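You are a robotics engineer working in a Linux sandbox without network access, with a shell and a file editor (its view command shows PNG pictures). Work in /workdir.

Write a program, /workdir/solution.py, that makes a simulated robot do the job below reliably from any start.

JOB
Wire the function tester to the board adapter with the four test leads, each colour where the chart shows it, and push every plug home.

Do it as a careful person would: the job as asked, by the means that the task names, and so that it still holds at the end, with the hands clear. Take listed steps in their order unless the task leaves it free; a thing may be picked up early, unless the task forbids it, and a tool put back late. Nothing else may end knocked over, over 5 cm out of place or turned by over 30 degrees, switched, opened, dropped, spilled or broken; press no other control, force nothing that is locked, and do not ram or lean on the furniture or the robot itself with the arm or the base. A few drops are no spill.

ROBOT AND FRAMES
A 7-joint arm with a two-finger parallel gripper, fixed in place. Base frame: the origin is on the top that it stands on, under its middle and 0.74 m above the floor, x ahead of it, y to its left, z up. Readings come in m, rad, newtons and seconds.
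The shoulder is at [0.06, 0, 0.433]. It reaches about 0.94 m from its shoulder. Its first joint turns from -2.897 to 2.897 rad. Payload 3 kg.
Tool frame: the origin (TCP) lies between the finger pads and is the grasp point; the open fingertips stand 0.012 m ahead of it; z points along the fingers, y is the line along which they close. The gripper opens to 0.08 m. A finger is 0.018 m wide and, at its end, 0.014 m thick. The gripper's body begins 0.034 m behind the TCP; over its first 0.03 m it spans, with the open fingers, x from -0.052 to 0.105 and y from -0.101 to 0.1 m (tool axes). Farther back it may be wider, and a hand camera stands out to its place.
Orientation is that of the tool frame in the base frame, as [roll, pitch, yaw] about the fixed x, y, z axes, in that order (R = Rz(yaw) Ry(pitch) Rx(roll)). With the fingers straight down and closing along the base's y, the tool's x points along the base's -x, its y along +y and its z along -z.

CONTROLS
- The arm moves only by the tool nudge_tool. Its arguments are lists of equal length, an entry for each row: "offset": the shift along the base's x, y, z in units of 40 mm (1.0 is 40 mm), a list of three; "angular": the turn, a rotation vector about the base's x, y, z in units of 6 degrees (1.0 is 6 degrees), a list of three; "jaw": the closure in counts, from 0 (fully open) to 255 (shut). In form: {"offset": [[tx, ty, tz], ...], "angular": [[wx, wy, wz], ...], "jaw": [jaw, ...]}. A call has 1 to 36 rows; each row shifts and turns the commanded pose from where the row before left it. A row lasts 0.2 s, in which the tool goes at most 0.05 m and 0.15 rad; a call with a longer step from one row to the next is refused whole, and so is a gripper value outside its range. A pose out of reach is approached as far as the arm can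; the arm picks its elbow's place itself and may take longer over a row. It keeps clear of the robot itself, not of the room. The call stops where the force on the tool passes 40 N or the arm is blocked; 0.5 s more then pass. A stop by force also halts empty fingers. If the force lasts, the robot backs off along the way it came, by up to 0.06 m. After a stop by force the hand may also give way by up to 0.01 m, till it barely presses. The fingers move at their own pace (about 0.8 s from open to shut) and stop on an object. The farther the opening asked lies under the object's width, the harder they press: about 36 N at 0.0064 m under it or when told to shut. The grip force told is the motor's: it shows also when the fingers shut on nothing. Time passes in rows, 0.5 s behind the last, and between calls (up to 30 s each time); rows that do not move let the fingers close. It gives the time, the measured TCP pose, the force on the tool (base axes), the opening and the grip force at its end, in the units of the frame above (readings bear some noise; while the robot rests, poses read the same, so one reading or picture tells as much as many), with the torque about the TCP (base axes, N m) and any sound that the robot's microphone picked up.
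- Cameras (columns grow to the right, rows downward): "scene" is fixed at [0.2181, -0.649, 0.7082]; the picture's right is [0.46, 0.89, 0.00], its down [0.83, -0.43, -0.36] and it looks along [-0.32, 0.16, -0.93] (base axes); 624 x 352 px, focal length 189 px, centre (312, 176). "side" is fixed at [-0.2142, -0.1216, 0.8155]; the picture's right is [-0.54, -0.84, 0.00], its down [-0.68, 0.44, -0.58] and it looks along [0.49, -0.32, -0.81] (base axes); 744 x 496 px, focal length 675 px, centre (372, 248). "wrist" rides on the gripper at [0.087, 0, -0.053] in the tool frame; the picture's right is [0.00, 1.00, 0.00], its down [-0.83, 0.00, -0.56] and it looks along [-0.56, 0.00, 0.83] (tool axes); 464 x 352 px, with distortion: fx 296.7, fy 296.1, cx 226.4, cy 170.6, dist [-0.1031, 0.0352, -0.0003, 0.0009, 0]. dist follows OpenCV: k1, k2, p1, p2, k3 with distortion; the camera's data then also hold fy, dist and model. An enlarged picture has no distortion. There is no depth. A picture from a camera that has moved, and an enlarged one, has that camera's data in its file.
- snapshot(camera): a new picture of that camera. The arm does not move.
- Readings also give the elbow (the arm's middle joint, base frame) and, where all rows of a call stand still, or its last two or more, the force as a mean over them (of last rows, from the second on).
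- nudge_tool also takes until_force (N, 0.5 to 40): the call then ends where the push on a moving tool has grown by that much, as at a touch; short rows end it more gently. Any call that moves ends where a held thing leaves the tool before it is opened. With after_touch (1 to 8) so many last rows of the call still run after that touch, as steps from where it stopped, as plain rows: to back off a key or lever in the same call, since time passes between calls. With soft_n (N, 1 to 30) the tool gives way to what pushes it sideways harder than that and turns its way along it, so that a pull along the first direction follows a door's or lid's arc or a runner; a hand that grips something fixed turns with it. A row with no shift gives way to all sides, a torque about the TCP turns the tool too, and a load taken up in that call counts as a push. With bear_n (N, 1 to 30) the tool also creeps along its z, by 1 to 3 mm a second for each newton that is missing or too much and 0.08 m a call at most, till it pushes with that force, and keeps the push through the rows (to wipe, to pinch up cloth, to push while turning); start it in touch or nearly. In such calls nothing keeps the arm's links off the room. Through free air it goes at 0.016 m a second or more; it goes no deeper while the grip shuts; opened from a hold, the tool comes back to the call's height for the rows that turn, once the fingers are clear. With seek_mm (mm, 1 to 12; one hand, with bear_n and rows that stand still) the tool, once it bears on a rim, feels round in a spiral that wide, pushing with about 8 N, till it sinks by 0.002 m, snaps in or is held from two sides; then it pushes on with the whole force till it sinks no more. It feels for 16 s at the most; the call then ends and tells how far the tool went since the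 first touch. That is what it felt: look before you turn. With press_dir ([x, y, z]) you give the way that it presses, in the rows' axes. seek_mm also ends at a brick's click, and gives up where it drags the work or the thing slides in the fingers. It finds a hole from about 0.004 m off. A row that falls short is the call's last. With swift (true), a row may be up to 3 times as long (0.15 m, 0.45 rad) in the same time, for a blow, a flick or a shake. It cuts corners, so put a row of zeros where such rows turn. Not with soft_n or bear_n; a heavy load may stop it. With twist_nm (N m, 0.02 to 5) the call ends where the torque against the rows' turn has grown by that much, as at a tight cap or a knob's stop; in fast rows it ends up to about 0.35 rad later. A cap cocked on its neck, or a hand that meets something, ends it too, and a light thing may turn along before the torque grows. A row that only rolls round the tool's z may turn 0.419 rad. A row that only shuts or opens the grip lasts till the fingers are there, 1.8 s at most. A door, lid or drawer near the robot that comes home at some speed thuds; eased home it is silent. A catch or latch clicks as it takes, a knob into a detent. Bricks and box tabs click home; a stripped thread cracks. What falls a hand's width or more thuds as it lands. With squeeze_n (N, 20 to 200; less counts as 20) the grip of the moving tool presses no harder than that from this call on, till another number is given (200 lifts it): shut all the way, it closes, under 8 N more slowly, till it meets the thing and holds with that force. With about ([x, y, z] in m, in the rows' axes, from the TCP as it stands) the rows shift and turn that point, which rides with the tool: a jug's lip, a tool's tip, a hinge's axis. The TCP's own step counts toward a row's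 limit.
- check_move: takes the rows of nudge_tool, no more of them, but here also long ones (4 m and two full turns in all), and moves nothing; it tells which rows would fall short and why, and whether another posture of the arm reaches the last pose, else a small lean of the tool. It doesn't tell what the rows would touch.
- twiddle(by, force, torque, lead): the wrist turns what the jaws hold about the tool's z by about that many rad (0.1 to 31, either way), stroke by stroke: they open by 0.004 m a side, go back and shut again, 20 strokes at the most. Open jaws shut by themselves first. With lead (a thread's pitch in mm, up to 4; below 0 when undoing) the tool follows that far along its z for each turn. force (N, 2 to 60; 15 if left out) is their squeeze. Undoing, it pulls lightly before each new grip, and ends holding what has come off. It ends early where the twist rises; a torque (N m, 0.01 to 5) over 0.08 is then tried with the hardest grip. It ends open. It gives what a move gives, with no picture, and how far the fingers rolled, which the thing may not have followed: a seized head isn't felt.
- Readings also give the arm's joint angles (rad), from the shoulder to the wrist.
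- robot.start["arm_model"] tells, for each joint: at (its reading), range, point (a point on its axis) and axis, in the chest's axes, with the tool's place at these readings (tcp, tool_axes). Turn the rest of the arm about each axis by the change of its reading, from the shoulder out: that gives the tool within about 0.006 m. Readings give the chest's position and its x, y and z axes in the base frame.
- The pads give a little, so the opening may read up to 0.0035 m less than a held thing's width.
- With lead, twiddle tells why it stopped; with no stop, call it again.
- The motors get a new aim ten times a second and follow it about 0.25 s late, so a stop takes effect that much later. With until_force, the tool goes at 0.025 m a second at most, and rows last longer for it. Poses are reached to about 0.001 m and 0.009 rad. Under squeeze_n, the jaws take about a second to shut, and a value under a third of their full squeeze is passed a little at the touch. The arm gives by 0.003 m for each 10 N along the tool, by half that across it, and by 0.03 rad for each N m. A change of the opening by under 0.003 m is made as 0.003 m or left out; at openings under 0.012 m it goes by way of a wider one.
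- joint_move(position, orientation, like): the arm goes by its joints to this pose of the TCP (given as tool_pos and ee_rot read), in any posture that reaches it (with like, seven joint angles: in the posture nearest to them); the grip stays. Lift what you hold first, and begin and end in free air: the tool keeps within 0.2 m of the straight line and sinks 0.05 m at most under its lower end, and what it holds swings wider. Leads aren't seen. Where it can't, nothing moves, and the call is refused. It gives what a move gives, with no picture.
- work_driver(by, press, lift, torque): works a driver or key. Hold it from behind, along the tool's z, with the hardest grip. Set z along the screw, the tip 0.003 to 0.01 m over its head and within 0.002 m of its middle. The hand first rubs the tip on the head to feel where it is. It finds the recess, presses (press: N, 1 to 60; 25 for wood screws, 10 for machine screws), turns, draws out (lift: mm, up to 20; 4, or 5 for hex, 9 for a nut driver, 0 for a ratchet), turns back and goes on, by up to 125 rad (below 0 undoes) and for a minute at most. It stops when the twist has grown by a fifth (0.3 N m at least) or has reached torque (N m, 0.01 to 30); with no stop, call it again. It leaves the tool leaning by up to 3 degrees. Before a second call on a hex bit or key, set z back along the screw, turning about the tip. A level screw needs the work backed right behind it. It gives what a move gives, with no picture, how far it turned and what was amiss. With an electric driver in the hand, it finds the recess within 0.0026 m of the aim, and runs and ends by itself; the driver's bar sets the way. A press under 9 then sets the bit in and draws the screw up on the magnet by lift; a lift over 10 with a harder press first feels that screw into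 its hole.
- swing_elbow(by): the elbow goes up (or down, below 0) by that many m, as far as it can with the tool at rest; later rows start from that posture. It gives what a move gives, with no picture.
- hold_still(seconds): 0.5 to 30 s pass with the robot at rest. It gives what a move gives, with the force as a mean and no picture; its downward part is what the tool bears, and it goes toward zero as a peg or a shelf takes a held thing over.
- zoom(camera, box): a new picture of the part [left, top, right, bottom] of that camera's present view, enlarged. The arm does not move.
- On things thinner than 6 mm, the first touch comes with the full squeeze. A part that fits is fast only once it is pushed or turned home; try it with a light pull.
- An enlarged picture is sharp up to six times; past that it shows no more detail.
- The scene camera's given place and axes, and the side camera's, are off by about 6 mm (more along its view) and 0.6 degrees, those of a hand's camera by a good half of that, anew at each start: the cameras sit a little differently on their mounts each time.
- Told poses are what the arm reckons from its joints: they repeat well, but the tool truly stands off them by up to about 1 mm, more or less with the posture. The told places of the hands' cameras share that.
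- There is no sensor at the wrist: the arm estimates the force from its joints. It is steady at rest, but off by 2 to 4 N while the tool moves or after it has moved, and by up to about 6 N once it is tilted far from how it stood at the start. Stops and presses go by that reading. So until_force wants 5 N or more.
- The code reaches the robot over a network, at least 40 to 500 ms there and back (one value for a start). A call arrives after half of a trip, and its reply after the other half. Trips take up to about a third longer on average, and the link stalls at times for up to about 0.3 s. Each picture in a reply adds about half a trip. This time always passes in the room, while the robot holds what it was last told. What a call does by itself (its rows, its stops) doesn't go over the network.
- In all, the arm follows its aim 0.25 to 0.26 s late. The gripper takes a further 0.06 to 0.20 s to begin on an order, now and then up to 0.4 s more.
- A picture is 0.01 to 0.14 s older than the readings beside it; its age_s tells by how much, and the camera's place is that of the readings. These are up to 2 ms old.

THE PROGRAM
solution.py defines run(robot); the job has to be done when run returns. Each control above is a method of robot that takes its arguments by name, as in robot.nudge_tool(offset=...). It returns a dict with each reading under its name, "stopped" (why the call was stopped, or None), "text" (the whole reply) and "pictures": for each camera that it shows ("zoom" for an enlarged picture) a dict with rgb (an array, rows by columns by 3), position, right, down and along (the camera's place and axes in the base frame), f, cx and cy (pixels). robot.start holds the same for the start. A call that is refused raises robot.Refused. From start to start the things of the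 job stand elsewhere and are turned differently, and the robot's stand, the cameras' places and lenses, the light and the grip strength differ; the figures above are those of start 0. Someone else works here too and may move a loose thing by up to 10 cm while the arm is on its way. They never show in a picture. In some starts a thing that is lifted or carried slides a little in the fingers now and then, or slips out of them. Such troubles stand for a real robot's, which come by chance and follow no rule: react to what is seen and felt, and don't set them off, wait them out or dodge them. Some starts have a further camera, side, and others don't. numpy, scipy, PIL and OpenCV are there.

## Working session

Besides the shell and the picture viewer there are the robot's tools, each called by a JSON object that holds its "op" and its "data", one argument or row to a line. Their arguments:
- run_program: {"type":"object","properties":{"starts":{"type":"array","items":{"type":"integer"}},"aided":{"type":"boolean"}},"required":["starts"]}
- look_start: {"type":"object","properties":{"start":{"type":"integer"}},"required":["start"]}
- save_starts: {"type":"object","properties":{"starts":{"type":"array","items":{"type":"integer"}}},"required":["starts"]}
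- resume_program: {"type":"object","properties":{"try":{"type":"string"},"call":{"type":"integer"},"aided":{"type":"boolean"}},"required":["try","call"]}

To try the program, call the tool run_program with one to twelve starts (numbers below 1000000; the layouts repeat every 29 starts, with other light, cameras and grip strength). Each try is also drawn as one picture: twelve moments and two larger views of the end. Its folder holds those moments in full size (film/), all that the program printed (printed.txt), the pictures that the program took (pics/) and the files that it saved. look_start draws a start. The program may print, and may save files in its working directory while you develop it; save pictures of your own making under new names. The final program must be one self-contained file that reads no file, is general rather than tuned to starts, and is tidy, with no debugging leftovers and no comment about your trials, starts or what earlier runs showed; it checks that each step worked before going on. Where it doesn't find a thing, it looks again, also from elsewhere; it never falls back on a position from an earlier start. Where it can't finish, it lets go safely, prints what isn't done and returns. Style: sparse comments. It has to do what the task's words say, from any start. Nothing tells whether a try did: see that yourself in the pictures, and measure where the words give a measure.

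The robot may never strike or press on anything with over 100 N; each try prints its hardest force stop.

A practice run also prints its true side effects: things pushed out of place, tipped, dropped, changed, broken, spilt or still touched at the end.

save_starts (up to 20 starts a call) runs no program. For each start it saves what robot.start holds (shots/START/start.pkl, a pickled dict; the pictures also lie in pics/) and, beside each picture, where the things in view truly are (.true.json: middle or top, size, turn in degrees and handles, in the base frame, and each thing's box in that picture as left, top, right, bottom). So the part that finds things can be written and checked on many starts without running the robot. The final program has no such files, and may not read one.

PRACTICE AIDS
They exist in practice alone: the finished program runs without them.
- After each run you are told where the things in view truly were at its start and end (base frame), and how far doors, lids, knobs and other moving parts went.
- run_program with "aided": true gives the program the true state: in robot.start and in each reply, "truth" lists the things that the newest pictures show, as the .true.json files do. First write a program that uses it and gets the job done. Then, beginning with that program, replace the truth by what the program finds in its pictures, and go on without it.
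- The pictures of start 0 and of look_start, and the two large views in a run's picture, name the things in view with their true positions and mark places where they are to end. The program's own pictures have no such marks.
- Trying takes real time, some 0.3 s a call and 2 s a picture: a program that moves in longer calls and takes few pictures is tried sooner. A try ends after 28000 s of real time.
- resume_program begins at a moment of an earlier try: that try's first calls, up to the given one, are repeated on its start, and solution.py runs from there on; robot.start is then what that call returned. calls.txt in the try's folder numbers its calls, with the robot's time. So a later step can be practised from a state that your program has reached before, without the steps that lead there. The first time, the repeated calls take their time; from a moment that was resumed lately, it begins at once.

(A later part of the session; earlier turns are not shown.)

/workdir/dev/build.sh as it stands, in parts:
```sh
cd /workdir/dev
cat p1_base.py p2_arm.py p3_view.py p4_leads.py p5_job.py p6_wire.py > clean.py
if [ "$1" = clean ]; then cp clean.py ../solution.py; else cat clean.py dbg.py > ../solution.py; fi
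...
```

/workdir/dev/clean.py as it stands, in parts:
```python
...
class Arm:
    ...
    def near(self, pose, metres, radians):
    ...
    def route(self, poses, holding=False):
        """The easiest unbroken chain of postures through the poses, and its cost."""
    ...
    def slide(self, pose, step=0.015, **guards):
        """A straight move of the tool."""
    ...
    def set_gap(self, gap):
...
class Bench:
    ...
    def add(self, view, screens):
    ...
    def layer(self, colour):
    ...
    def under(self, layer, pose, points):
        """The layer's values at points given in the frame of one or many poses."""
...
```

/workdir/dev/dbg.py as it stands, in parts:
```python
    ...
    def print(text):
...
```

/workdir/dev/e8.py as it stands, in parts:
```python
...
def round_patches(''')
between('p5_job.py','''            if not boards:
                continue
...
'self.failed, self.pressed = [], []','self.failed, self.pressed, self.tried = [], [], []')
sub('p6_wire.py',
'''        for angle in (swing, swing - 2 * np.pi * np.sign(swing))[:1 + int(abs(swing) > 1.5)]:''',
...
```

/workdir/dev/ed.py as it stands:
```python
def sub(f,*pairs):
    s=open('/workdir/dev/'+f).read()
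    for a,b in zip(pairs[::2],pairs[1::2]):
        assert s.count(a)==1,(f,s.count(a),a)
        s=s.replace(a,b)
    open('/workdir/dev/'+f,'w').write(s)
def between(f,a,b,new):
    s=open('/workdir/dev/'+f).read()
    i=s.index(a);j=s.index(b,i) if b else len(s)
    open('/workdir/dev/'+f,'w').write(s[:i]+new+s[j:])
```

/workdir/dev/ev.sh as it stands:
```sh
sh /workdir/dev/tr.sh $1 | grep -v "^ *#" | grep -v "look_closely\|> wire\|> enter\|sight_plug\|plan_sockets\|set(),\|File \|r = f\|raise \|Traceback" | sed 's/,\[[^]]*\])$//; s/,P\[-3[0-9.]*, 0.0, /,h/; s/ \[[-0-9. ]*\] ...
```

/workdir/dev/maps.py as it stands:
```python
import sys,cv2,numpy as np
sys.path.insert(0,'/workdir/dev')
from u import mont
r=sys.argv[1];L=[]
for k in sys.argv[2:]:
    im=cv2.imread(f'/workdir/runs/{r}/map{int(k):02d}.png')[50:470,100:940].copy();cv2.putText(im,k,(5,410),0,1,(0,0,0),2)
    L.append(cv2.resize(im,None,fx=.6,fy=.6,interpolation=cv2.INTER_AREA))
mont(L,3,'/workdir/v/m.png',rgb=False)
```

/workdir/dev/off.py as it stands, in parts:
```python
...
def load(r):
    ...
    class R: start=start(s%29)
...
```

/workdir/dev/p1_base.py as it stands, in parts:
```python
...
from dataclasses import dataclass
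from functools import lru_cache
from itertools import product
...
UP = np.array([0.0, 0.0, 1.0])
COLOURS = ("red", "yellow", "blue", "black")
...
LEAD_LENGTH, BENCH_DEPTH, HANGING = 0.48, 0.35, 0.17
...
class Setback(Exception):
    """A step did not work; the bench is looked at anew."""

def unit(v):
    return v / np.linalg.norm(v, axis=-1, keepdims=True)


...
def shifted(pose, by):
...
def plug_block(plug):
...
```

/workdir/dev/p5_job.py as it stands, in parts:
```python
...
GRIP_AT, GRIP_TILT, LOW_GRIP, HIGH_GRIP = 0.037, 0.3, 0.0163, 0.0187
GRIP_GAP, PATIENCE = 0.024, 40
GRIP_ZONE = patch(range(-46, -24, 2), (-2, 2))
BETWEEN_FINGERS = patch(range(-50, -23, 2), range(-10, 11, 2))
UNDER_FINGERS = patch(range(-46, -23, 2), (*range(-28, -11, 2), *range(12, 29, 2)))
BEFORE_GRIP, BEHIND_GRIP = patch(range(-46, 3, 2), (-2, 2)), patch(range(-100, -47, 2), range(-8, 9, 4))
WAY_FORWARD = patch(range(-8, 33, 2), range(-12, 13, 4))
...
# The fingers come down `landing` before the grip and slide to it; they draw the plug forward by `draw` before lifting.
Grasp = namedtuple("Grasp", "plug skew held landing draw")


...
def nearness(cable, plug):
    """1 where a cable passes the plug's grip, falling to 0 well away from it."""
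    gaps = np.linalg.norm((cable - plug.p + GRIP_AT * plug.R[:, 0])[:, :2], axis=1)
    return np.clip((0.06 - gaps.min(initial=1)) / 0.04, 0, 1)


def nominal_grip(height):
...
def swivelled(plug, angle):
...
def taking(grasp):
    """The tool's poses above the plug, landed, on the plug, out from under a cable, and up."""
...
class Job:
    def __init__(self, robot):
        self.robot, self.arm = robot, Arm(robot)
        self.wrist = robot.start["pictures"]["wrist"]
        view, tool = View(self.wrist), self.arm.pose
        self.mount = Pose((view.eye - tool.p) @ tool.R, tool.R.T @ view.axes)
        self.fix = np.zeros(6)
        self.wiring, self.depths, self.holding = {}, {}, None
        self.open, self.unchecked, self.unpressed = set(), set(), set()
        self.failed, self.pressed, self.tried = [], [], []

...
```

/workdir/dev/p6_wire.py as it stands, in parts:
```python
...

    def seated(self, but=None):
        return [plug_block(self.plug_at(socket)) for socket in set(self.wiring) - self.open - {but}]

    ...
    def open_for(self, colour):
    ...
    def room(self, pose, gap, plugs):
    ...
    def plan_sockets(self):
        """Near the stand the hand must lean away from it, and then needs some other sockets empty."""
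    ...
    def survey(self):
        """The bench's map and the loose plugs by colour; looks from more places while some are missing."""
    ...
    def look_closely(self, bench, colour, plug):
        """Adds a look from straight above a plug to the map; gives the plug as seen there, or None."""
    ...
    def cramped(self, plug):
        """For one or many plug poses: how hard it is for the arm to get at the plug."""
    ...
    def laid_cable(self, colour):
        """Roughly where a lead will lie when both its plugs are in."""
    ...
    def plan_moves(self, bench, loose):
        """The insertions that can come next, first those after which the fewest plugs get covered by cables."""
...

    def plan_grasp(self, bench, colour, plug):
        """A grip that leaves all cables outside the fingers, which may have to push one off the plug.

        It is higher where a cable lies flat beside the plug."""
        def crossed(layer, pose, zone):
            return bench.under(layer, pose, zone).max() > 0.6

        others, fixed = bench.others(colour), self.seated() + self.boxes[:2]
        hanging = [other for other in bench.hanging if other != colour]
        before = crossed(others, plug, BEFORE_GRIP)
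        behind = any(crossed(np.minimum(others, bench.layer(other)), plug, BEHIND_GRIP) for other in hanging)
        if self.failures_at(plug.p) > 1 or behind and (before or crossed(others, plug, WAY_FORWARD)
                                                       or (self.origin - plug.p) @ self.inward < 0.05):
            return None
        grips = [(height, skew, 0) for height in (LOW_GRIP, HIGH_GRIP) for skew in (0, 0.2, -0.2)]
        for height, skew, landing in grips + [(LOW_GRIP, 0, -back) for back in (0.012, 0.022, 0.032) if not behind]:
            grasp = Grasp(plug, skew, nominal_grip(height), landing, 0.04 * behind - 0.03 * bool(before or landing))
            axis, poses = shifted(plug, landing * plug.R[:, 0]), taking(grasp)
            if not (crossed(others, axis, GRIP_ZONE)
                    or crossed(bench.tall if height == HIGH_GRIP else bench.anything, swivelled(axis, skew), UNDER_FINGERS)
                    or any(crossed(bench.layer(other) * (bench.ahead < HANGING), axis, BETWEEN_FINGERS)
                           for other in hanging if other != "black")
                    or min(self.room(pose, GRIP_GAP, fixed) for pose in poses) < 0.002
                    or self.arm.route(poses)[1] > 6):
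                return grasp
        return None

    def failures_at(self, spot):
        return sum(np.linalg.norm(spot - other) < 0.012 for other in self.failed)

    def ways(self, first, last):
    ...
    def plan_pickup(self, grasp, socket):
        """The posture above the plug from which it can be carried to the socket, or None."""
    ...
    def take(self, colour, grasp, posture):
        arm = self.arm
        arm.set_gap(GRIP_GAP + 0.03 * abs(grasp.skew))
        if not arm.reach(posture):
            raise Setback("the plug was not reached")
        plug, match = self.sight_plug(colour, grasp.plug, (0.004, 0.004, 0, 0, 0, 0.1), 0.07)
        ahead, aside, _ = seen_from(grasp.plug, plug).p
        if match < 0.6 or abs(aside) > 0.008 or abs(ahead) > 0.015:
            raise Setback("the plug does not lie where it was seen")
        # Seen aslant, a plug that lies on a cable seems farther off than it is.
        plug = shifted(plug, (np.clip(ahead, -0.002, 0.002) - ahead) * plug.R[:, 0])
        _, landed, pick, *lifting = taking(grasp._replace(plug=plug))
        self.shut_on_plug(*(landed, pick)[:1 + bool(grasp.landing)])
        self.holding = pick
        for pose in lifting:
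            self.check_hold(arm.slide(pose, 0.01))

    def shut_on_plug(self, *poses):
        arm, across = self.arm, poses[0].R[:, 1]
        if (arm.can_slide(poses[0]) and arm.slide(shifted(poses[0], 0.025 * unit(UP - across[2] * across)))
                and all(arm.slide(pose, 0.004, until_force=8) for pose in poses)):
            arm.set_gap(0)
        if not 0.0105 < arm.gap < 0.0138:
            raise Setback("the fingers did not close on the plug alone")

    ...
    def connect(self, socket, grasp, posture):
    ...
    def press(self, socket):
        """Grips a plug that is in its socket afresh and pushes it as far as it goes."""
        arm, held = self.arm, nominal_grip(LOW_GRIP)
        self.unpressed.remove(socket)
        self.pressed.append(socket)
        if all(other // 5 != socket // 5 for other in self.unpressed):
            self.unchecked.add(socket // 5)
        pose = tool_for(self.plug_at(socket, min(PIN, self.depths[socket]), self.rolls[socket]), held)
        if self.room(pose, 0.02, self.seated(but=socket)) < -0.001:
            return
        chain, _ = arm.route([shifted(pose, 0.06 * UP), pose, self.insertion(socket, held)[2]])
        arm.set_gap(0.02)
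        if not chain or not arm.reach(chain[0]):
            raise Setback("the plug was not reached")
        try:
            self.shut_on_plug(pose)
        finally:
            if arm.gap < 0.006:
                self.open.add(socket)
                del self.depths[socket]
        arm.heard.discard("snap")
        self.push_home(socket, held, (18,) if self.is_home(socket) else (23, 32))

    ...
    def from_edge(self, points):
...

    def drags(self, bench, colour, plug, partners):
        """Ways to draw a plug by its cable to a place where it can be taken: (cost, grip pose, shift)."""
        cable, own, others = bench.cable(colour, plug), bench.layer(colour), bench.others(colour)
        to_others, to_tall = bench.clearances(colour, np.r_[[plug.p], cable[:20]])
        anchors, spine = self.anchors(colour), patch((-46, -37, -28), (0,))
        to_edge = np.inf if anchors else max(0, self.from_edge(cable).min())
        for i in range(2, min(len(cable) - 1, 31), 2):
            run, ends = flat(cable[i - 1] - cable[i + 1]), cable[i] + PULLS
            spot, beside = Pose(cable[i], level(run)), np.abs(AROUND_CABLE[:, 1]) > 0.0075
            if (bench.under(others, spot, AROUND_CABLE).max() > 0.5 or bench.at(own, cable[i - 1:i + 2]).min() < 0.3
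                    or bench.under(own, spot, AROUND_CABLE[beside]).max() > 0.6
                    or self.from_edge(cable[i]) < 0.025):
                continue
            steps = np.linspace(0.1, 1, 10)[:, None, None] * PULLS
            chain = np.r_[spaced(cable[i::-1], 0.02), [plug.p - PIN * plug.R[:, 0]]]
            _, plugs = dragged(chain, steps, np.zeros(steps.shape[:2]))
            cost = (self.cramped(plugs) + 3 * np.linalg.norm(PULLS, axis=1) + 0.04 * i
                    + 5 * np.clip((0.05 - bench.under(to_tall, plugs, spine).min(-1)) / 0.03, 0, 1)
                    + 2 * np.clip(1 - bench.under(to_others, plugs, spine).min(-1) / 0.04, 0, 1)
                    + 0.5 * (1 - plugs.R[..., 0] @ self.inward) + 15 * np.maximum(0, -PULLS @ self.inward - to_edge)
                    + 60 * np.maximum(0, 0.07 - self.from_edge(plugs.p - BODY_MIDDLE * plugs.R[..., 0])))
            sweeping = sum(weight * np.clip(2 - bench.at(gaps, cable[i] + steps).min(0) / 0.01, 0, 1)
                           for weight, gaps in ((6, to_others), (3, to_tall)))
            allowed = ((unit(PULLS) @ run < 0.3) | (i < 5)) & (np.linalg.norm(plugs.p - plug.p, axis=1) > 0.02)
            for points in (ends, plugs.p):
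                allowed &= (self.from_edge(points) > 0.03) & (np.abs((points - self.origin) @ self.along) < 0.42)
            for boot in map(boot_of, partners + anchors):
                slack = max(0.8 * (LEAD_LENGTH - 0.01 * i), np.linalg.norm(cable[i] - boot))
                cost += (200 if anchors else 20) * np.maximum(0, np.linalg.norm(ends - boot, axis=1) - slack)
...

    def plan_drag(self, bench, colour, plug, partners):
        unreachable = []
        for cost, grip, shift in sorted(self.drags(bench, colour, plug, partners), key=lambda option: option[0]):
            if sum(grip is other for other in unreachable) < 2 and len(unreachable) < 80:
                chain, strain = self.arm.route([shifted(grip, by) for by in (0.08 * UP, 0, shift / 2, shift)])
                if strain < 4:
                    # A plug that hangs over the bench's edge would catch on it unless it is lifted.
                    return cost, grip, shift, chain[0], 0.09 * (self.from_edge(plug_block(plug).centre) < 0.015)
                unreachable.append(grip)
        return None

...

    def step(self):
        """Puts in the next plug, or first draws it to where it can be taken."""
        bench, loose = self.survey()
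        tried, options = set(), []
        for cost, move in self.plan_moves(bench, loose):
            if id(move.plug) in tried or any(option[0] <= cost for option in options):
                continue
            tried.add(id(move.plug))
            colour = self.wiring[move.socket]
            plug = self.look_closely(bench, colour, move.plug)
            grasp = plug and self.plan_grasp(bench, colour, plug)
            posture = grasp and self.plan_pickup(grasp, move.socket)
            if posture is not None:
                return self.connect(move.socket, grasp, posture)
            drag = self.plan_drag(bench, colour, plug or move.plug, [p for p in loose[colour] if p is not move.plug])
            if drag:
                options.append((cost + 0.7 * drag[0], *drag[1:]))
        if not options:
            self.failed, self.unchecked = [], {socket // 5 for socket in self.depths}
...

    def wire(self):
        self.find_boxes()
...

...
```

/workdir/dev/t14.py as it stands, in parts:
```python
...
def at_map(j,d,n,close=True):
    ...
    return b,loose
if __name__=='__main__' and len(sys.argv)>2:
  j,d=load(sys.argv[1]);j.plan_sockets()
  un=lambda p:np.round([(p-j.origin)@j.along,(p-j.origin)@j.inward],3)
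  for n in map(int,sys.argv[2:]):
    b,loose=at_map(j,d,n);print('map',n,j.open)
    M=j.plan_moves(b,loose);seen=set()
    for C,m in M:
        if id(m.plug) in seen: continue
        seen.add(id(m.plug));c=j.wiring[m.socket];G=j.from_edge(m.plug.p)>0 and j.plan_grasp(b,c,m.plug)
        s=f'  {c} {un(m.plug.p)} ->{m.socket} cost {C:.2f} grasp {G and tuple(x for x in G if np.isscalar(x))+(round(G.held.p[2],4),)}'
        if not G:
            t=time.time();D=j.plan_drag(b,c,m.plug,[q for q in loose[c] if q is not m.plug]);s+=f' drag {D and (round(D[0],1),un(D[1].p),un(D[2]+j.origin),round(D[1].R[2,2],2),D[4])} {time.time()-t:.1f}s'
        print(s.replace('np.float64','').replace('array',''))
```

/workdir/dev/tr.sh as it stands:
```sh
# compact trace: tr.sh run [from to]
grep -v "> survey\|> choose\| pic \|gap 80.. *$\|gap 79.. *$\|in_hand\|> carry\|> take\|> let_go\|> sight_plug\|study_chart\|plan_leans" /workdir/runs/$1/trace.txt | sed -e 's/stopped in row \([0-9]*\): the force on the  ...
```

{"op": "run_program", "data": {
  "starts": [12,13,14,15,16,18,19,20]
}}

```text
start 12: the program ran to its end; ended at 780 s after 596 calls; force stops 0; side effects: none; picture: runs/018_start12/film.png
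truly, at the start (base frame, m): red test lead middle [0.23, -0.598, 0.003]; red test plug middle [0.251, -0.45, 0.007], turned -30.0 degrees; red test plug middle [0.347, -0.504, 0.007], turned -30.0 degrees; black test lead middle [0.081, -0.355, 0.004]; black test plug middle [0.089, -0.205, 0.007], turned -30.0 degrees; black test plug middle [0.192, -0.251, 0.007], turned -24.0 degrees; yellow test lead middle [0.368, -0.671, 0.003]; yellow test plug middle [0.446, -0.542, 0.007], turned -52.0 degrees; yellow test plug middle [0.513, -0.629, 0.007], turned -52.0 degrees; blue test lead middle [0.04, -0.354, 0.004]; blue test plug middle [0.13, -0.236, 0.007], turned -57.0 degrees; blue test plug middle [0.188, -0.325, 0.007], turned -58.0 degrees; wiring chart middle [0.547, -0.16, 0.133], turned -45.0 degrees
truly, at the end (base frame, m): red test lead middle [0.265, -0.38, 0.015]; red test plug middle [0.222, -0.181, 0.036], turned -45.0 degrees; red test plug middle [0.441, -0.4, 0.036], turned -45.0 degrees; black test lead middle [0.332, -0.473, 0.023]; black test plug middle [0.227, -0.377, 0.009], turned -124.0 degrees; black test plug middle [0.498, -0.456, 0.036], turned 134.0 degrees; yellow test lead middle [0.327, -0.438, 0.017]; yellow test plug middle [0.307, -0.266, 0.036], turned -45.0 degrees; yellow test plug middle [0.413, -0.372, 0.036], turned -45.0 degrees; blue test lead middle [0.341, -0.465, 0.025]; blue test plug middle [0.526, -0.485, 0.036], turned -45.0 degrees; blue test plug middle [0.336, -0.294, 0.036], turned -45.0 degrees; wiring chart middle [0.547, -0.16, 0.133], turned -45.0 degrees
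Trying again: no plug can be taken or drawn free.
Traceback (most recent call last):
  File "solution.py", line 1412, in g
    r = f(self, *a, **k)
  File "solution.py", line 1346, in wire
    raise GiveUp("no more headway was made")
<run_path>.GiveUp: no more headway was made

Stopping: no more headway was made.
Not done: black in 0V.
END open {1} time 780.1 calls 596 setbacks 16 drags 0

start 13: the program ran to its end; ended at 716 s after 493 calls; force stops 0; side effects: none; picture: runs/018_start13/film.png
truly, at the start (base frame, m): red test lead middle [0.259, -0.523, 0.003]; red test plug middle [0.33, -0.39, 0.007], turned -50.0 degrees; red test plug middle [0.402, -0.474, 0.007], turned -50.0 degrees; black test lead middle [0.046, -0.413, 0.003]; black test plug middle [0.136, -0.292, 0.007], turned -58.0 degrees; black test plug middle [0.194, -0.386, 0.007], turned -58.0 degrees; yellow test lead middle [0.371, -0.656, 0.003]; yellow test plug middle [0.469, -0.542, 0.007], turned -62.0 degrees; yellow test plug middle [0.521, -0.64, 0.007], turned -62.0 degrees; blue test lead middle [0.065, -0.334, 0.004]; blue test plug middle [0.148, -0.21, 0.007], turned -55.0 degrees; blue test plug middle [0.211, -0.3, 0.007], turned -55.0 degrees
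truly, at the end (base frame, m): red test lead middle [0.263, -0.379, 0.016]; red test plug middle [0.222, -0.181, 0.036], turned -45.0 degrees; red test plug middle [0.442, -0.4, 0.036], turned -45.0 degrees; black test lead middle [0.295, -0.402, 0.019]; black test plug middle [0.251, -0.209, 0.036], turned -45.0 degrees; black test plug middle [0.498, -0.456, 0.036], turned -45.0 degrees; yellow test lead middle [0.275, -0.425, 0.015]; yellow test plug middle [0.307, -0.265, 0.036], turned -45.0 degrees; yellow test plug middle [0.413, -0.372, 0.036], turned -45.0 degrees; blue test lead middle [0.338, -0.472, 0.015]; blue test plug middle [0.335, -0.294, 0.036], turned -45.0 degrees; blue test plug middle [0.526, -0.485, 0.036], turned -45.0 degrees; wiring chart middle [0.553, -0.176, 0.133], turned -45.0 degrees
Trying again: the plug has slid too far in the fingers.
Done: all plugs are home.
END open set() time 715.5 calls 493 setbacks 2 drags 0

start 14: the program ran to its end; ended at 1098 s after 669 calls; force stops 0; side effects: none; picture: runs/018_start14/film.png
truly, at the start (base frame, m): red test lead middle [0.306, -0.263, 0.003]; red test plug middle [0.18, -0.345, 0.007], turned 102.0 degrees; red test plug middle [0.158, -0.238, 0.007], turned 101.0 degrees; black test lead middle [0.264, -0.613, 0.003]; black test plug middle [0.167, -0.728, 0.007], turned 118.0 degrees; black test plug middle [0.115, -0.631, 0.007], turned 118.0 degrees; yellow test lead middle [0.244, -0.208, 0.004]; yellow test plug middle [0.1, -0.167, 0.007], turned 53.0 degrees; yellow test plug middle [0.167, -0.079, 0.007], turned 52.0 degrees; blue test lead middle [0.311, -0.466, 0.003]; blue test plug middle [0.193, -0.559, 0.007], turned 107.0 degrees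; blue test plug middle [0.161, -0.454, 0.007], turned 107.0 degrees; wiring chart middle [-0.169, -0.395, 0.133], turned 89.0 degrees
truly, at the end (base frame, m): red test lead middle [0.179, -0.437, 0.01]; red test plug middle [0.071, -0.615, 0.036], turned 90.0 degrees; red test plug middle [0.111, -0.211, 0.007], turned 30.0 degrees; black test lead middle [0.172, -0.408, 0.023]; black test plug middle [0.071, -0.226, 0.036], turned 88.0 degrees; black test plug middle [0.071, -0.575, 0.036], turned 90.0 degrees; yellow test lead middle [0.177, -0.31, 0.019]; yellow test plug middle [0.111, -0.168, 0.007], turned 20.0 degrees; yellow test plug middle [0.071, -0.345, 0.036], turned 91.0 degrees; blue test lead middle [0.184, -0.333, 0.027]; blue test plug middle [0.071, -0.185, 0.036], turned 89.0 degrees; blue test plug middle [0.071, -0.455, 0.036], turned 90.0 degrees; wiring chart middle [-0.169, -0.395, 0.133], turned 89.0 degrees
Trying again: no plug can be taken or drawn free.
Trying again: the cable was not drawn all the way.
Traceback (most recent call last):
  File "solution.py", line 1412, in g
    r = f(self, *a, **k)
  File "solution.py", line 1346, in wire
    raise GiveUp("no more headway was made")
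<run_path>.GiveUp: no more headway was made

Stopping: no more headway was made.
Not done: yellow in SIG, red in B.
END open {3, 6} time 1097.2 calls 669 setbacks 16 drags 2

start 15: the program ran to its end; ended at 692 s after 492 calls; force stops 0; side effects: none; picture: runs/018_start15/film.png
truly, at the start (base frame, m): red test lead middle [0.32, -0.58, 0.003]; red test plug middle [0.32, -0.444, 0.007], turned -10.0 degrees; red test plug middle [0.429, -0.463, 0.007], turned -10.0 degrees; black test lead middle [0.117, -0.404, 0.004]; black test plug middle [0.149, -0.257, 0.007], turned -33.0 degrees; black test plug middle [0.241, -0.318, 0.007], turned -33.0 degrees; yellow test lead middle [0.367, -0.697, 0.003]; yellow test plug middle [0.414, -0.554, 0.007], turned -39.0 degrees; yellow test plug middle [0.499, -0.624, 0.007], turned -39.0 degrees; blue test lead middle [0.178, -0.429, 0.003]; blue test plug middle [0.206, -0.281, 0.007], turned -32.0 degrees; blue test plug middle [0.299, -0.34, 0.007], turned -32.0 degrees
truly, at the end (base frame, m): red test lead middle [0.254, -0.373, 0.016]; red test plug middle [0.222, -0.181, 0.036], turned -45.0 degrees; red test plug middle [0.442, -0.4, 0.036], turned -45.0 degrees; black test lead middle [0.296, -0.405, 0.022]; black test plug middle [0.251, -0.209, 0.036], turned -45.0 degrees; black test plug middle [0.498, -0.456, 0.036], turned -45.0 degrees; yellow test lead middle [0.293, -0.434, 0.019]; yellow test plug middle [0.307, -0.266, 0.036], turned -45.0 degrees; yellow test plug middle [0.413, -0.372, 0.036], turned -45.0 degrees; blue test lead middle [0.339, -0.472, 0.013]; blue test plug middle [0.335, -0.294, 0.036], turned -45.0 degrees; blue test plug middle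 [0.526, -0.485, 0.036], turned -45.0 degrees; wiring chart middle [0.532, -0.152, 0.133], turned -44.0 degrees
Done: all plugs are home.
END open set() time 692.1 calls 492 setbacks 1 drags 2

start 16: the program ran to its end; ended at 753 s after 480 calls; force stops 0; side effects: none; picture: runs/018_start16/film.png
truly, at the start (base frame, m): red test lead middle [0.287, -0.397, 0.004]; red test plug middle [0.162, -0.481, 0.007], turned 104.0 degrees; red test plug middle [0.138, -0.373, 0.007], turned 101.0 degrees; black test lead middle [0.281, -0.698, 0.003]; black test plug middle [0.143, -0.759, 0.007], turned 93.0 degrees; black test plug middle [0.138, -0.649, 0.007], turned 93.0 degrees; yellow test lead middle [0.258, -0.331, 0.003]; yellow test plug middle [0.108, -0.317, 0.007], turned 65.0 degrees; yellow test plug middle [0.158, -0.219, 0.007], turned 66.0 degrees; blue test lead middle [0.333, -0.47, 0.004]; blue test plug middle [0.18, -0.529, 0.007], turned 93.0 degrees; blue test plug middle [0.207, -0.413, 0.007], turned 94.0 degrees
truly, at the end (base frame, m): red test lead middle [0.186, -0.461, 0.015]; red test plug middle [0.07, -0.615, 0.036], turned 90.0 degrees; red test plug middle [0.07, -0.305, 0.036], turned 90.0 degrees; black test lead middle [0.167, -0.403, 0.022]; black test plug middle [0.071, -0.225, 0.036], turned 90.0 degrees; black test plug middle [0.07, -0.575, 0.036], turned 90.0 degrees; yellow test lead middle [0.199, -0.39, 0.018]; yellow test plug middle [0.07, -0.495, 0.036], turned 90.0 degrees; yellow test plug middle [0.07, -0.345, 0.036], turned 90.0 degrees; blue test lead middle [0.194, -0.326, 0.015]; blue test plug middle [0.07, -0.455, 0.036], turned 90.0 degrees; blue test plug middle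 [0.071, -0.185, 0.036], turned 89.0 degrees; wiring chart middle [-0.172, -0.4, 0.133], turned 90.0 degrees
Trying again: the plug was not reached.
Done: all plugs are home.
END open set() time 753.1 calls 480 setbacks 2 drags 2

start 18: the program ran to its end; ended at 823 s after 551 calls; force stops 0; side effects: none; picture: runs/018_start18/film.png
truly, at the start (base frame, m): red test lead middle [0.169, -0.475, 0.005]; red test plug middle [0.247, -0.347, 0.007], turned -50.0 degrees; red test plug middle [0.304, -0.423, 0.007], turned -48.0 degrees; black test lead middle [0.016, -0.333, 0.003]; black test plug middle [0.077, -0.196, 0.007], turned -45.0 degrees; black test plug middle [0.154, -0.274, 0.007], turned -45.0 degrees; yellow test lead middle [0.21, -0.623, 0.001]; yellow test plug middle [0.332, -0.536, 0.007], turned -76.0 degrees; yellow test plug middle [0.359, -0.642, 0.007], turned -76.0 degrees; blue test lead middle [0.225, -0.441, 0.003]; blue test plug middle [0.316, -0.322, 0.007], turned -61.0 degrees; blue test plug middle [0.374, -0.418, 0.007], turned -53.0 degrees
truly, at the end (base frame, m): red test lead middle [0.252, -0.37, 0.03]; red test plug middle [0.442, -0.4, 0.036], turned -45.0 degrees; red test plug middle [0.222, -0.181, 0.036], turned -45.0 degrees; black test lead middle [0.306, -0.411, 0.017]; black test plug middle [0.251, -0.209, 0.036], turned -45.0 degrees; black test plug middle [0.498, -0.456, 0.036], turned -45.0 degrees; yellow test lead middle [0.27, -0.421, 0.018]; yellow test plug middle [0.307, -0.266, 0.036], turned -45.0 degrees; yellow test plug middle [0.413, -0.372, 0.036], turned -45.0 degrees; blue test lead middle [0.338, -0.462, 0.013]; blue test plug middle [0.336, -0.294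, 0.036], turned -45.0 degrees; blue test plug middle [0.526, -0.485, 0.036], turned -45.0 degrees; wiring chart middle [0.56, -0.188, 0.133], turned -46.0 degrees
Done: all plugs are home.
END open set() time 822.2 calls 551 setbacks 1 drags 4

start 19: the program ran to its end; ended at 750 s after 461 calls; force stops 0; side effects: none; picture: runs/018_start19/film.png
truly, at the start (base frame, m): red test lead middle [0.23, -0.586, 0.003]; red test plug middle [0.281, -0.444, 0.007], turned -41.0 degrees; red test plug middle [0.364, -0.517, 0.007], turned -41.0 degrees; black test lead middle [0.127, -0.344, 0.003]; black test plug middle [0.097, -0.197, 0.007], turned -10.0 degrees; black test plug middle [0.205, -0.216, 0.007], turned -10.0 degrees; yellow test lead middle [0.382, -0.634, 0.003]; yellow test plug middle [0.487, -0.527, 0.007], turned -66.0 degrees; yellow test plug middle [0.532, -0.627, 0.007], turned -66.0 degrees; blue test lead middle [0.205, -0.455, 0.004]; blue test plug middle [0.247, -0.311, 0.007], turned -42.0 degrees; blue test plug middle [0.329, -0.384, 0.007], turned -41.0 degrees
truly, at the end (base frame, m): red test lead middle [0.251, -0.37, 0.016]; red test plug middle [0.222, -0.181, 0.036], turned -45.0 degrees; red test plug middle [0.442, -0.4, 0.036], turned -45.0 degrees; black test lead middle [0.297, -0.401, 0.02]; black test plug middle [0.498, -0.456, 0.036], turned -45.0 degrees; black test plug middle [0.251, -0.209, 0.036], turned 135.0 degrees; yellow test lead middle [0.282, -0.429, 0.017]; yellow test plug middle [0.307, -0.265, 0.036], turned -45.0 degrees; yellow test plug middle [0.413, -0.371, 0.036], turned -45.0 degrees; blue test lead middle [0.343, -0.471, 0.012]; blue test plug middle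 [0.335, -0.294, 0.036], turned -45.0 degrees; blue test plug middle [0.526, -0.485, 0.036], turned -45.0 degrees; wiring chart middle [0.558, -0.191, 0.133], turned -44.0 degrees
Done: all plugs are home.
END open set() time 749.7 calls 461 setbacks 1 drags 1

start 20: the program ran to its end; ended at 933 s after 581 calls; force stops 0; side effects: none; picture: runs/018_start20/film.png
truly, at the start (base frame, m): red test lead middle [0.196, -0.582, 0.002]; red test plug middle [0.186, -0.431, 0.007], turned -17.0 degrees; red test plug middle [0.29, -0.466, 0.007], turned -18.0 degrees; black test lead middle [0.056, -0.339, 0.003]; black test plug middle [0.059, -0.189, 0.007], turned -23.0 degrees; black test plug middle [0.161, -0.231, 0.007], turned -23.0 degrees; yellow test lead middle [0.393, -0.645, 0.003]; yellow test plug middle [0.366, -0.497, 0.007], turned -11.0 degrees; yellow test plug middle [0.474, -0.519, 0.007], turned -11.0 degrees; blue test lead middle [0.214, -0.443, 0.003]; blue test plug middle [0.23, -0.293, 0.007], turned -28.0 degrees; blue test plug middle [0.328, -0.345, 0.007], turned -28.0 degrees; wiring chart middle [0.536, -0.152, 0.133], turned -45.0 degrees
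truly, at the end (base frame, m): red test lead middle [0.25, -0.373, 0.014]; red test plug middle [0.222, -0.181, 0.036], turned -45.0 degrees; red test plug middle [0.441, -0.4, 0.036], turned -45.0 degrees; black test lead middle [0.299, -0.409, 0.021]; black test plug middle [0.251, -0.209, 0.036], turned -45.0 degrees; black test plug middle [0.498, -0.456, 0.036], turned -45.0 degrees; yellow test lead middle [0.264, -0.414, 0.014]; yellow test plug middle [0.307, -0.265, 0.036], turned -46.0 degrees; yellow test plug middle [0.413, -0.372, 0.036], turned -45.0 degrees; blue test lead middle [0.367, -0.472, 0.014]; blue test plug middle [0.335, -0.294, 0.036], turned -45.0 degrees; blue test plug middle [0.526, -0.485, 0.036], turned -45.0 degrees; wiring chart middle [0.536, -0.152, 0.133], turned -45.0 degrees
Trying again: the pin did not find the socket.
Done: all plugs are home.
END open set() time 932.9 calls 581 setbacks 2 drags 2
```

```bash
cd /workdir; sh dev/ev.sh 018_start12 200 | head -11; sh dev/ev.sh 018_start14 200 | head -14; python dev/maps.py 018_start12 1 2 3 4 5 6 7 8 9
```

```text
 1 con (4,(P[211.7, -311] 0,h22.6],0,0) 
 2 con (0,(P[266.9, -423] 0,h20.3],0,0) 
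 3 con (6,(P[373.9, -502] 0,h20.3],0,0) 
 4 con (3,(P[469.2, -525] 0,h20.3],0,0) 
 5 con (5,(P[506.9, -613] 0,h20.3],0,-0.03) 
 6 con (9,(P[153.6, -220] 0,h20.3],0,0) 
 7 con (8,(P[220.1, -229] 0,h20.3],0,0) 
 8 depths {4: 14.2, 0: 13.6, 3: 14.4} {1} depths {6: 13.5, 5: 13.7, 9: 14.0, 8: 14.1} {1} 
 9 depths {4: 13.3, 0: 13.4, 3: 13.9} {1} depths {6: 13.2, 5: 13.7, 9: 13.4, 8: 14.7} {1} 
 10 depths {4: 13.6, 0: 13.9, 3: 14.2} {1} depths {6: 13.6, 5: 13.8, 9: 13.9, 8: 14.6} {1} 

 1 con (4,(P[133.4, -460] 0,h20.3],0,0) 
 2 con (9,(P[165.6, -566] 0,h22.6],0,0) 
 3 con (1,(P[88.8, -643] 0,h20.3],0,0) 
 4 con (0,(P[152.7, -349] 0,h20.3],0,0) 
 5 con (8,(P[137.6, -739] 0,h20.3],0,0) 
 6 drag (P[259.7, -165.9, 13] [0.077, -0.185],[-1.897, 0.582, 0.739, 2.81, -1.865, 0.397, -1. REFUSED joint_move it found no way there; nothing moved [-0.389 -0.216 -1.04 2.958 0.246 REFUSED joint_mov
 7 con (5,(P[233.3, -214] 0,h20.3],0,0) 
 8 depths {4: 14.1, 1: 15.1, 0: 14.1} {3, 6} depths {9: 13.2, 8: 14.9, 5: 14.3} {3, 6} 
 9 depths {4: 13.9, 1: 14.5, 0: 14.1} {3, 6} depths {9: 13.1, 8: 14.7, 5: 14.5} {3, 6} 
 10 depths {4: 14.5, 1: 14.8, 0: 14.1} {3, 6} depths {9: 13.0, 8: 14.8, 5: 14.5} {3, 6} 
 11 drag (P[219.9, -446.6, 13] [0.077, -0.185],[-1.269, 0.54, 0.028, 2.413, -0.077, 0.19, -2.4 ! the cable was not drawn all the way 
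 12 depths {4: 14.1, 1: 14.8, 0: 14.0} {3, 6} depths {9: 13.5, 8: 14.1, 5: 14.5} {3, 6} 
 13 depths {4: 13.9, 1: 14.9, 0: 13.9} {3, 6} depths {9: 13.5, 8: 14.5, 5: 14.8} {3, 6} 
```

View /workdir/v/m.png

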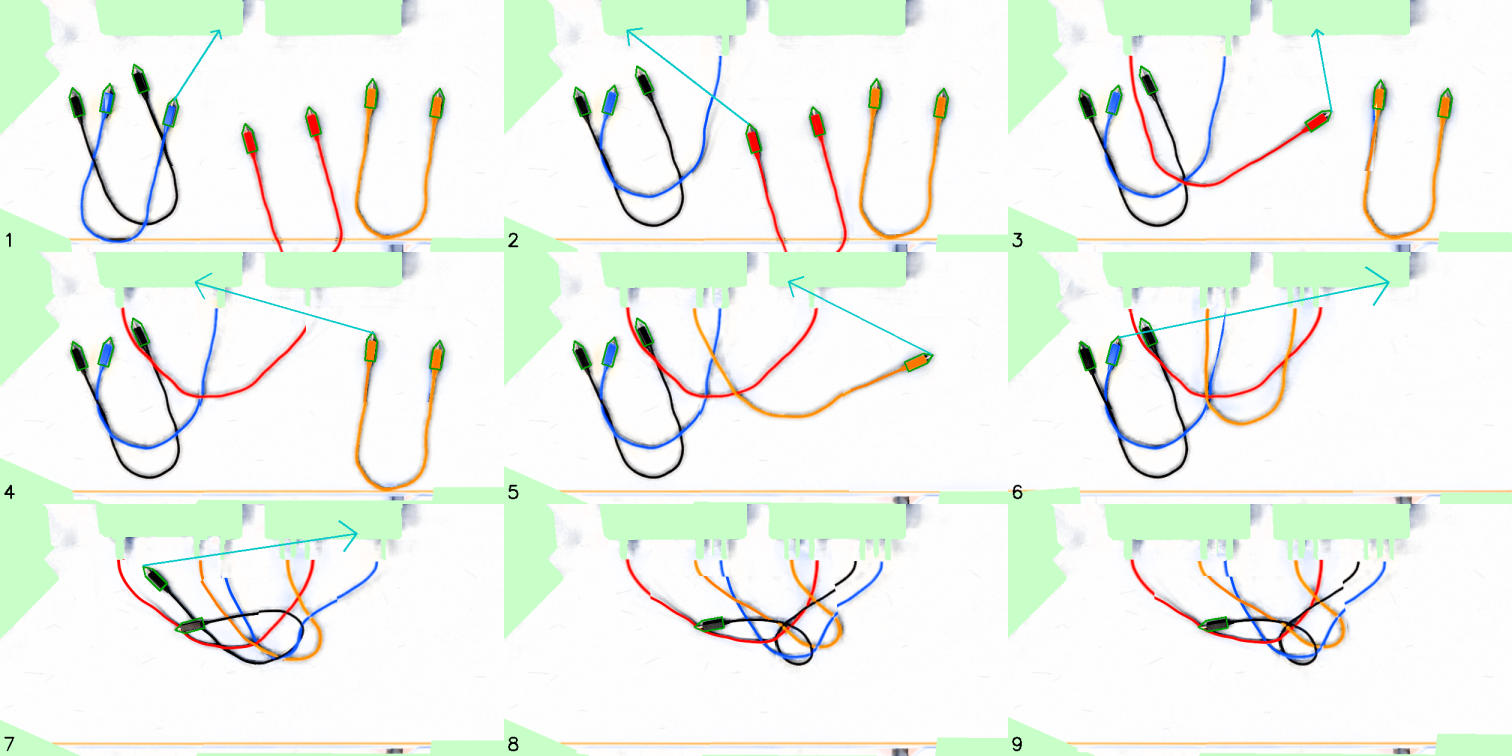

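```bash
cd /workdir && python dev/maps.py 018_start14 1 3 4 5 6 7 8 11 12; cd dev; python t14.py 018_start14 5 6 7 8; python t22.py 018_start12 black 8
```

```text
map 5 {8, 3, 5, 6}
  red [ 0.206 -0.062] ->6 cost 12.05 grasp None drag ((8.7), ([-0.045, -0.177]), ([-0.035, -0.035]), (-1.0), (0.0)) 1.8s
  black [-0.339 -0.082] ->8 cost 12.25 grasp (0, 0, 0.0, (0.0203))
  yellow [ 0.34  -0.088] ->5 cost 15.09 grasp None drag ((1.2), ([ 0.233, -0.206]), ([-0.185, -0.076]), (-1.0), (0.0)) 4.5s
  yellow [ 0.256 -0.02 ] ->3 cost 15.23 grasp None drag ((9.6), ([ 0.1  , -0.193]), ([-0. , -0.1]), (-1.0), (0.0)) 2.1s
map 6 {3, 5, 6}
  red [ 0.206 -0.062] ->6 cost 21.27 grasp None drag None 0.0s
  yellow [ 0.252 -0.019] ->3 cost 22.30 grasp None drag ((9.6), ([ 0.1  , -0.195]), ([-0. , -0.1]), (-1.0), (0.0)) 3.1s
  yellow [ 0.342 -0.088] ->5 cost 24.38 grasp None drag ((1.2), ([ 0.234, -0.205]), ([-0.185, -0.076]), (-1.0), (0.0)) 5.9s
map 7 {3, 5, 6}
  yellow [ 0.186 -0.178] ->5 cost 12.37 grasp (0, 0, 0.0, (0.0203))
  red [ 0.21  -0.068] ->6 cost 13.17 grasp None drag None 0.0s
  yellow [ 0.256 -0.015] ->3 cost 15.41 grasp None drag None 1.3s
map 8 {3, 6}
  red [ 0.21 -0.06] ->6 cost 15.94 grasp None drag None 0.0s
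  yellow [ 0.252 -0.019] ->3 cost 16.83 grasp None drag None 1.4s
8 1 [-0.103 -0.155] [-0.044 -0.145] 23 [[-0.044, -0.145], [-0.025, -0.143], [-0.005, -0.142], [0.015, -0.143], [0.035, -0.145], [0.054, -0.151]]
2 [1.  1.  0.3] 4 [1.  1.  0.3] 6 [1.  1.  0.3] 8 [1.  0.9 1. ] 10 [1.  0.9 1. ] 12 [1.  0.9 0.3] 14 [1.  0.7 0.2] 16 [1.  0.6 0.2] 18 [1.  0.6 0.3] 20 [1.  0.9 0.3] 
```

View /workdir/v/m.png

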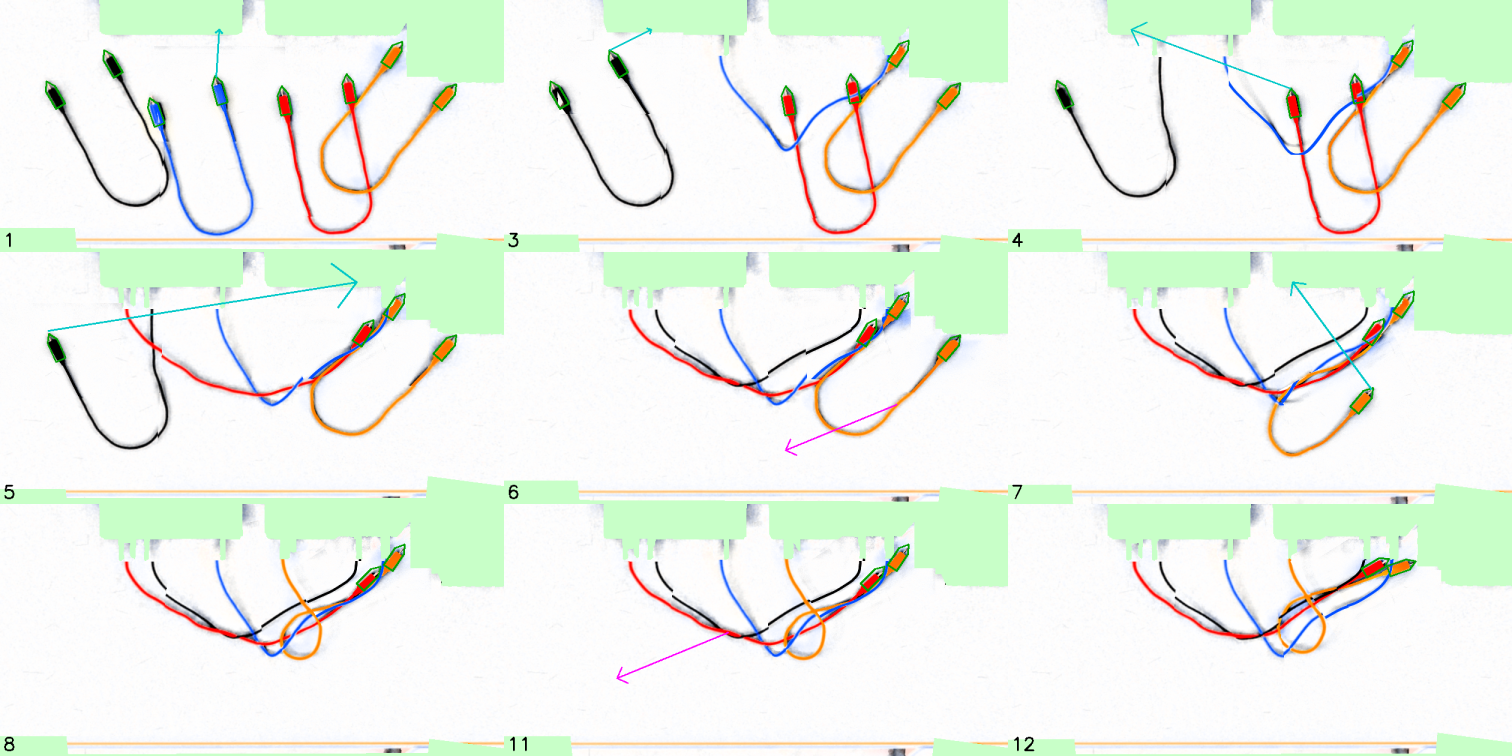

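```bash
cd /workdir/dev && mkdir -p bak && cp p?_*.py bak/ && python - <<'E'
from ed import *
sub('p1_base.py',"from functools import lru_cache","from functools import lru_cache")
sub('p5_job.py',
"GRIP_GAP, PATIENCE = 0.024, 40","GRIP_GAP, TIGHT_GAP, PATIENCE = 0.024, 0.018, 40",
'''Grasp = namedtuple("Grasp", "plug skew held landing draw")
''','''Grasp = namedtuple("Grasp", "plug skew held gap landing draw risk")
Drag = namedtuple("Drag", "cost grip shift lift posture")
''',
"""    gaps = np.linalg.norm((cable - plug.p + GRIP_AT * plug.R[:, 0])[:, :2], axis=1)
    return np.clip((0.06 - gaps.min(initial=1)) / 0.04, 0, 1)
""","""    gaps = np.linalg.norm((cable - (plug.p - GRIP_AT * plug.R[..., 0])[..., None, :])[..., :2], axis=-1)
    return np.clip((0.06 - gaps.min(-1, initial=1)) / 0.04, 0, 1)
""",
"self.failed, self.pressed, self.tried = [], [], []","self.failed, self.pressed, self.tried, self.cleared = [], [], [], []")
between('p6_wire.py',"    def plan_grasp(","    def failures_at(",'''    def plan_grasp(self, bench, colour, plug):
        """A grip that leaves all cables outside the fingers, which may have to push one off the plug.

        It is higher where a cable lies flat beside the plug, and narrow where the fingers must press one down."""
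        def crossed(layer, pose, zone):
            return bench.under(layer, pose, zone).max() > 0.6

        if self.failures_at(plug.p) > 1:
            return None
        others, fixed = bench.others(colour), self.seated() + self.boxes[:2]
        hanging = [other for other in bench.hanging if other != colour]
        before = crossed(others, plug, BEFORE_GRIP)
        behind = any(crossed(np.minimum(others, bench.layer(other)), plug, BEHIND_GRIP) for other in hanging)
        penned = behind and (before or crossed(others, plug, WAY_FORWARD) or (self.origin - plug.p) @ self.inward < 0.05)
        landings = [-back for back in (0.012, 0.022, 0.032) if not behind]
        grips = [*product((LOW_GRIP, HIGH_GRIP), (0, 0.2, -0.2), [GRIP_GAP], [0]),
                 *product([LOW_GRIP], [0], [GRIP_GAP], landings), *product([HIGH_GRIP], [0], [TIGHT_GAP], [0, *landings])]
        for height, skew, gap, landing in grips:
            draw = 0 if penned else 0.04 * behind - 0.03 * bool(before or landing)
            grasp = Grasp(plug, skew, nominal_grip(height), gap, landing, draw, 3 * penned + 2.5 * (gap == TIGHT_GAP))
            axis, poses = shifted(plug, landing * plug.R[:, 0]), taking(grasp)
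            in_the_way = (crossed(bench.tall if height == HIGH_GRIP else bench.anything, swivelled(axis, skew), UNDER_FINGERS)
                          or any(crossed(bench.layer(other) * (bench.ahead < HANGING), axis, BETWEEN_FINGERS)
                                 for other in hanging if other != "black"))
            if not (crossed(others, axis, GRIP_ZONE) or in_the_way and gap == GRIP_GAP
                    or min(self.room(pose, gap, fixed) for pose in poses) < 0.002 or self.arm.route(poses)[1] > 6):
                return grasp
        return None

''')
sub('p6_wire.py',
"arm.set_gap(GRIP_GAP + 0.03 * abs(grasp.skew))","arm.set_gap(grasp.gap + 0.03 * abs(grasp.skew))",
"and all(arm.slide(pose, 0.004, until_force=8) for pose in poses)):",
"and all(arm.slide(pose, 0.004, until_force=8) or arm.near(pose, 0.003, 0.05) for pose in poses)):",
'''    def drags(self, bench, colour, plug, partners):
        """Ways to draw a plug by its cable to a place where it can be taken: (cost, grip pose, shift)."""
''','''    def drags(self, bench, colour, plug, partners, coming):
        """Ways to draw a plug by its cable to a free place, away from a coming cable: (cost, grip pose, shift)."""
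''',
"""        to_edge = np.inf""","""        later = np.reshape([self.laid_cable(other) for other in COLOURS if other != colour and self.open_for(other)], (-1, 3))
        to_edge = np.inf""",
"""                    + 60 * np.maximum(0, 0.07""","""                    + 5 * nearness(coming, plugs) + 0.7 * nearness(later, plugs)
                    + 60 * np.maximum(0, 0.07""")
between('p6_wire.py',"    def plan_drag(","        arm = self.arm\n        self.failed.append(grip.p)",'''    def plan_drag(self, bench, colour, plug, partners, coming=np.empty((0, 3))):
        unreachable = []
        for cost, grip, shift in sorted(self.drags(bench, colour, plug, partners, coming), key=lambda option: option[0]):
            if sum(grip is other for other in unreachable) < 2 and len(unreachable) < 80:
                chain, strain = self.arm.route([shifted(grip, by) for by in (0.08 * UP, 0, shift / 2, shift)])
                if strain < 4:
                    # A plug that hangs over the bench's edge would catch on it unless it is lifted.
                    return Drag(cost, grip, shift, 0.09 * (self.from_edge(plug_block(plug).centre) < 0.015), chain[0])
                unreachable.append(grip)
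        return None

    def drag(self, grip, shift, lift, posture):
''')
between('p6_wire.py',"    def step(","    def wire(",'''    def plan_clearing(self, bench, loose, move):
        """A drag that first frees another lead's plug, which would be hard to get at after this move."""
        drags = []
        for colour, plugs in loose.items():
            if colour != self.wiring[move.socket] and self.cleared.count(colour) < 3:
                for plug in plugs:
                    trouble = 5 * nearness(move.after.cable, plug) + min(5, 3 * self.cramped(plug))
                    drag = trouble > 2 and self.plan_drag(bench, colour, plug, but(plugs, plug), move.after.cable)
                    if drag and drag.cost < trouble + 1:
                        drags.append((drag.cost - trouble, colour, drag))
        _, colour, drag = min(drags, key=lambda item: item[0], default=(0, None, None))
        self.cleared.append(colour)
        return drag

    def step(self):
        """Puts in the next plug, or first draws a plug to where it can be taken."""
        bench, loose = self.survey()
        tried, options = set(), []
        for cost, move in self.plan_moves(bench, loose):
            if id(move.plug) in tried or any(option[0] <= cost for option in options):
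                continue
            tried.add(id(move.plug))
            colour = self.wiring[move.socket]
            plug = self.look_closely(bench, colour, move.plug)
            grasp = plug and self.plan_grasp(bench, colour, plug)
            posture = grasp and self.plan_pickup(grasp, move.socket)
            if posture is not None:
                options.append((cost + grasp.risk, move, (grasp, posture)))
            if posture is None or grasp.risk:
                drag = self.plan_drag(bench, colour, plug or move.plug, but(loose[colour], move.plug))
                if drag:
                    options.append((cost + 0.7 * drag.cost, move, drag))
        if not options:
            self.failed, self.unchecked = [], {socket // 5 for socket in self.depths}
            raise Setback("no plug can be taken or drawn free")
        _, move, how = min(options, key=lambda option: option[0])
        drag = how if isinstance(how, Drag) else self.plan_clearing(bench, loose, move)
        if drag:
            self.drag(*drag[1:])
        else:
            self.connect(move.socket, *how)

''')
sub('p1_base.py',"def unit(v):","""def but(items, one):
    return [item for item in items if item is not one]


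def unit(v):""")
s=open('p6_wire.py').read()
s=s.replace("def seated(self, but=None):","def seated(self, without=None):").replace("- self.open - {but}]","- self.open - {without}]").replace("self.seated(but=socket)","self.seated(without=socket)")
open('p6_wire.py','w').write(s)
open('t14.py','w').write(open('t14.py').read().split("if __name__")[0]+'''if __name__=='__main__' and len(sys.argv)>2:
  j,d=load(sys.argv[1]);j.plan_sockets()
  un=lambda p:np.round([(p-j.origin)@j.along,(p-j.origin)@j.inward],3).tolist()
  sd=lambda D:D and f'{D.cost:.1f} at {un(D.grip.p)} by {un(D.shift+j.origin)}'
  for n in map(int,sys.argv[2:]):
    b,loose=at_map(j,d,n);print('map',n,j.open)
    M=j.plan_moves(b,loose);seen=set();best=np.inf
    for C,m in M:
        if id(m.plug) in seen or C>best: continue
        seen.add(id(m.plug));c=j.wiring[m.socket];G=j.from_edge(m.plug.p)>0 and j.plan_grasp(b,c,m.plug)
        s=f'  {c} {un(m.plug.p)} ->{m.socket} cost {C:.2f} grasp {G and [round(float(x),4) for x in G if np.isscalar(x)]}'
        if G:
            best=min(best,C+G.risk);j.cleared=[];t=time.time();D=j.plan_clearing(b,loose,m);s+=f' CLEAR {j.cleared} {sd(D)} {time.time()-t:.0f}s'
        if not G or G.risk:
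            D=j.plan_drag(b,c,m.plug,but(loose[c],m.plug));s+=f' drag {sd(D)}'
            if D: best=min(best,C+.7*D.cost)
        print(s)
''')
E
python t14.py 018_start14 1 2 3 4 5 8; python t14.py 018_start12 1 2 3 4 5 6 7 8
```

```text
Traceback (most recent call last):
  File "/workdir/dev/t14.py", line 1, in <module>
    if __name__=='__main__' and len(sys.argv)>2:
                                    ^^^
NameError: name 'sys' is not defined. Did you forget to import 'sys'?
Traceback (most recent call last):
  File "/workdir/dev/t14.py", line 1, in <module>
    if __name__=='__main__' and len(sys.argv)>2:
                                    ^^^
NameError: name 'sys' is not defined. Did you forget to import 'sys'?
```

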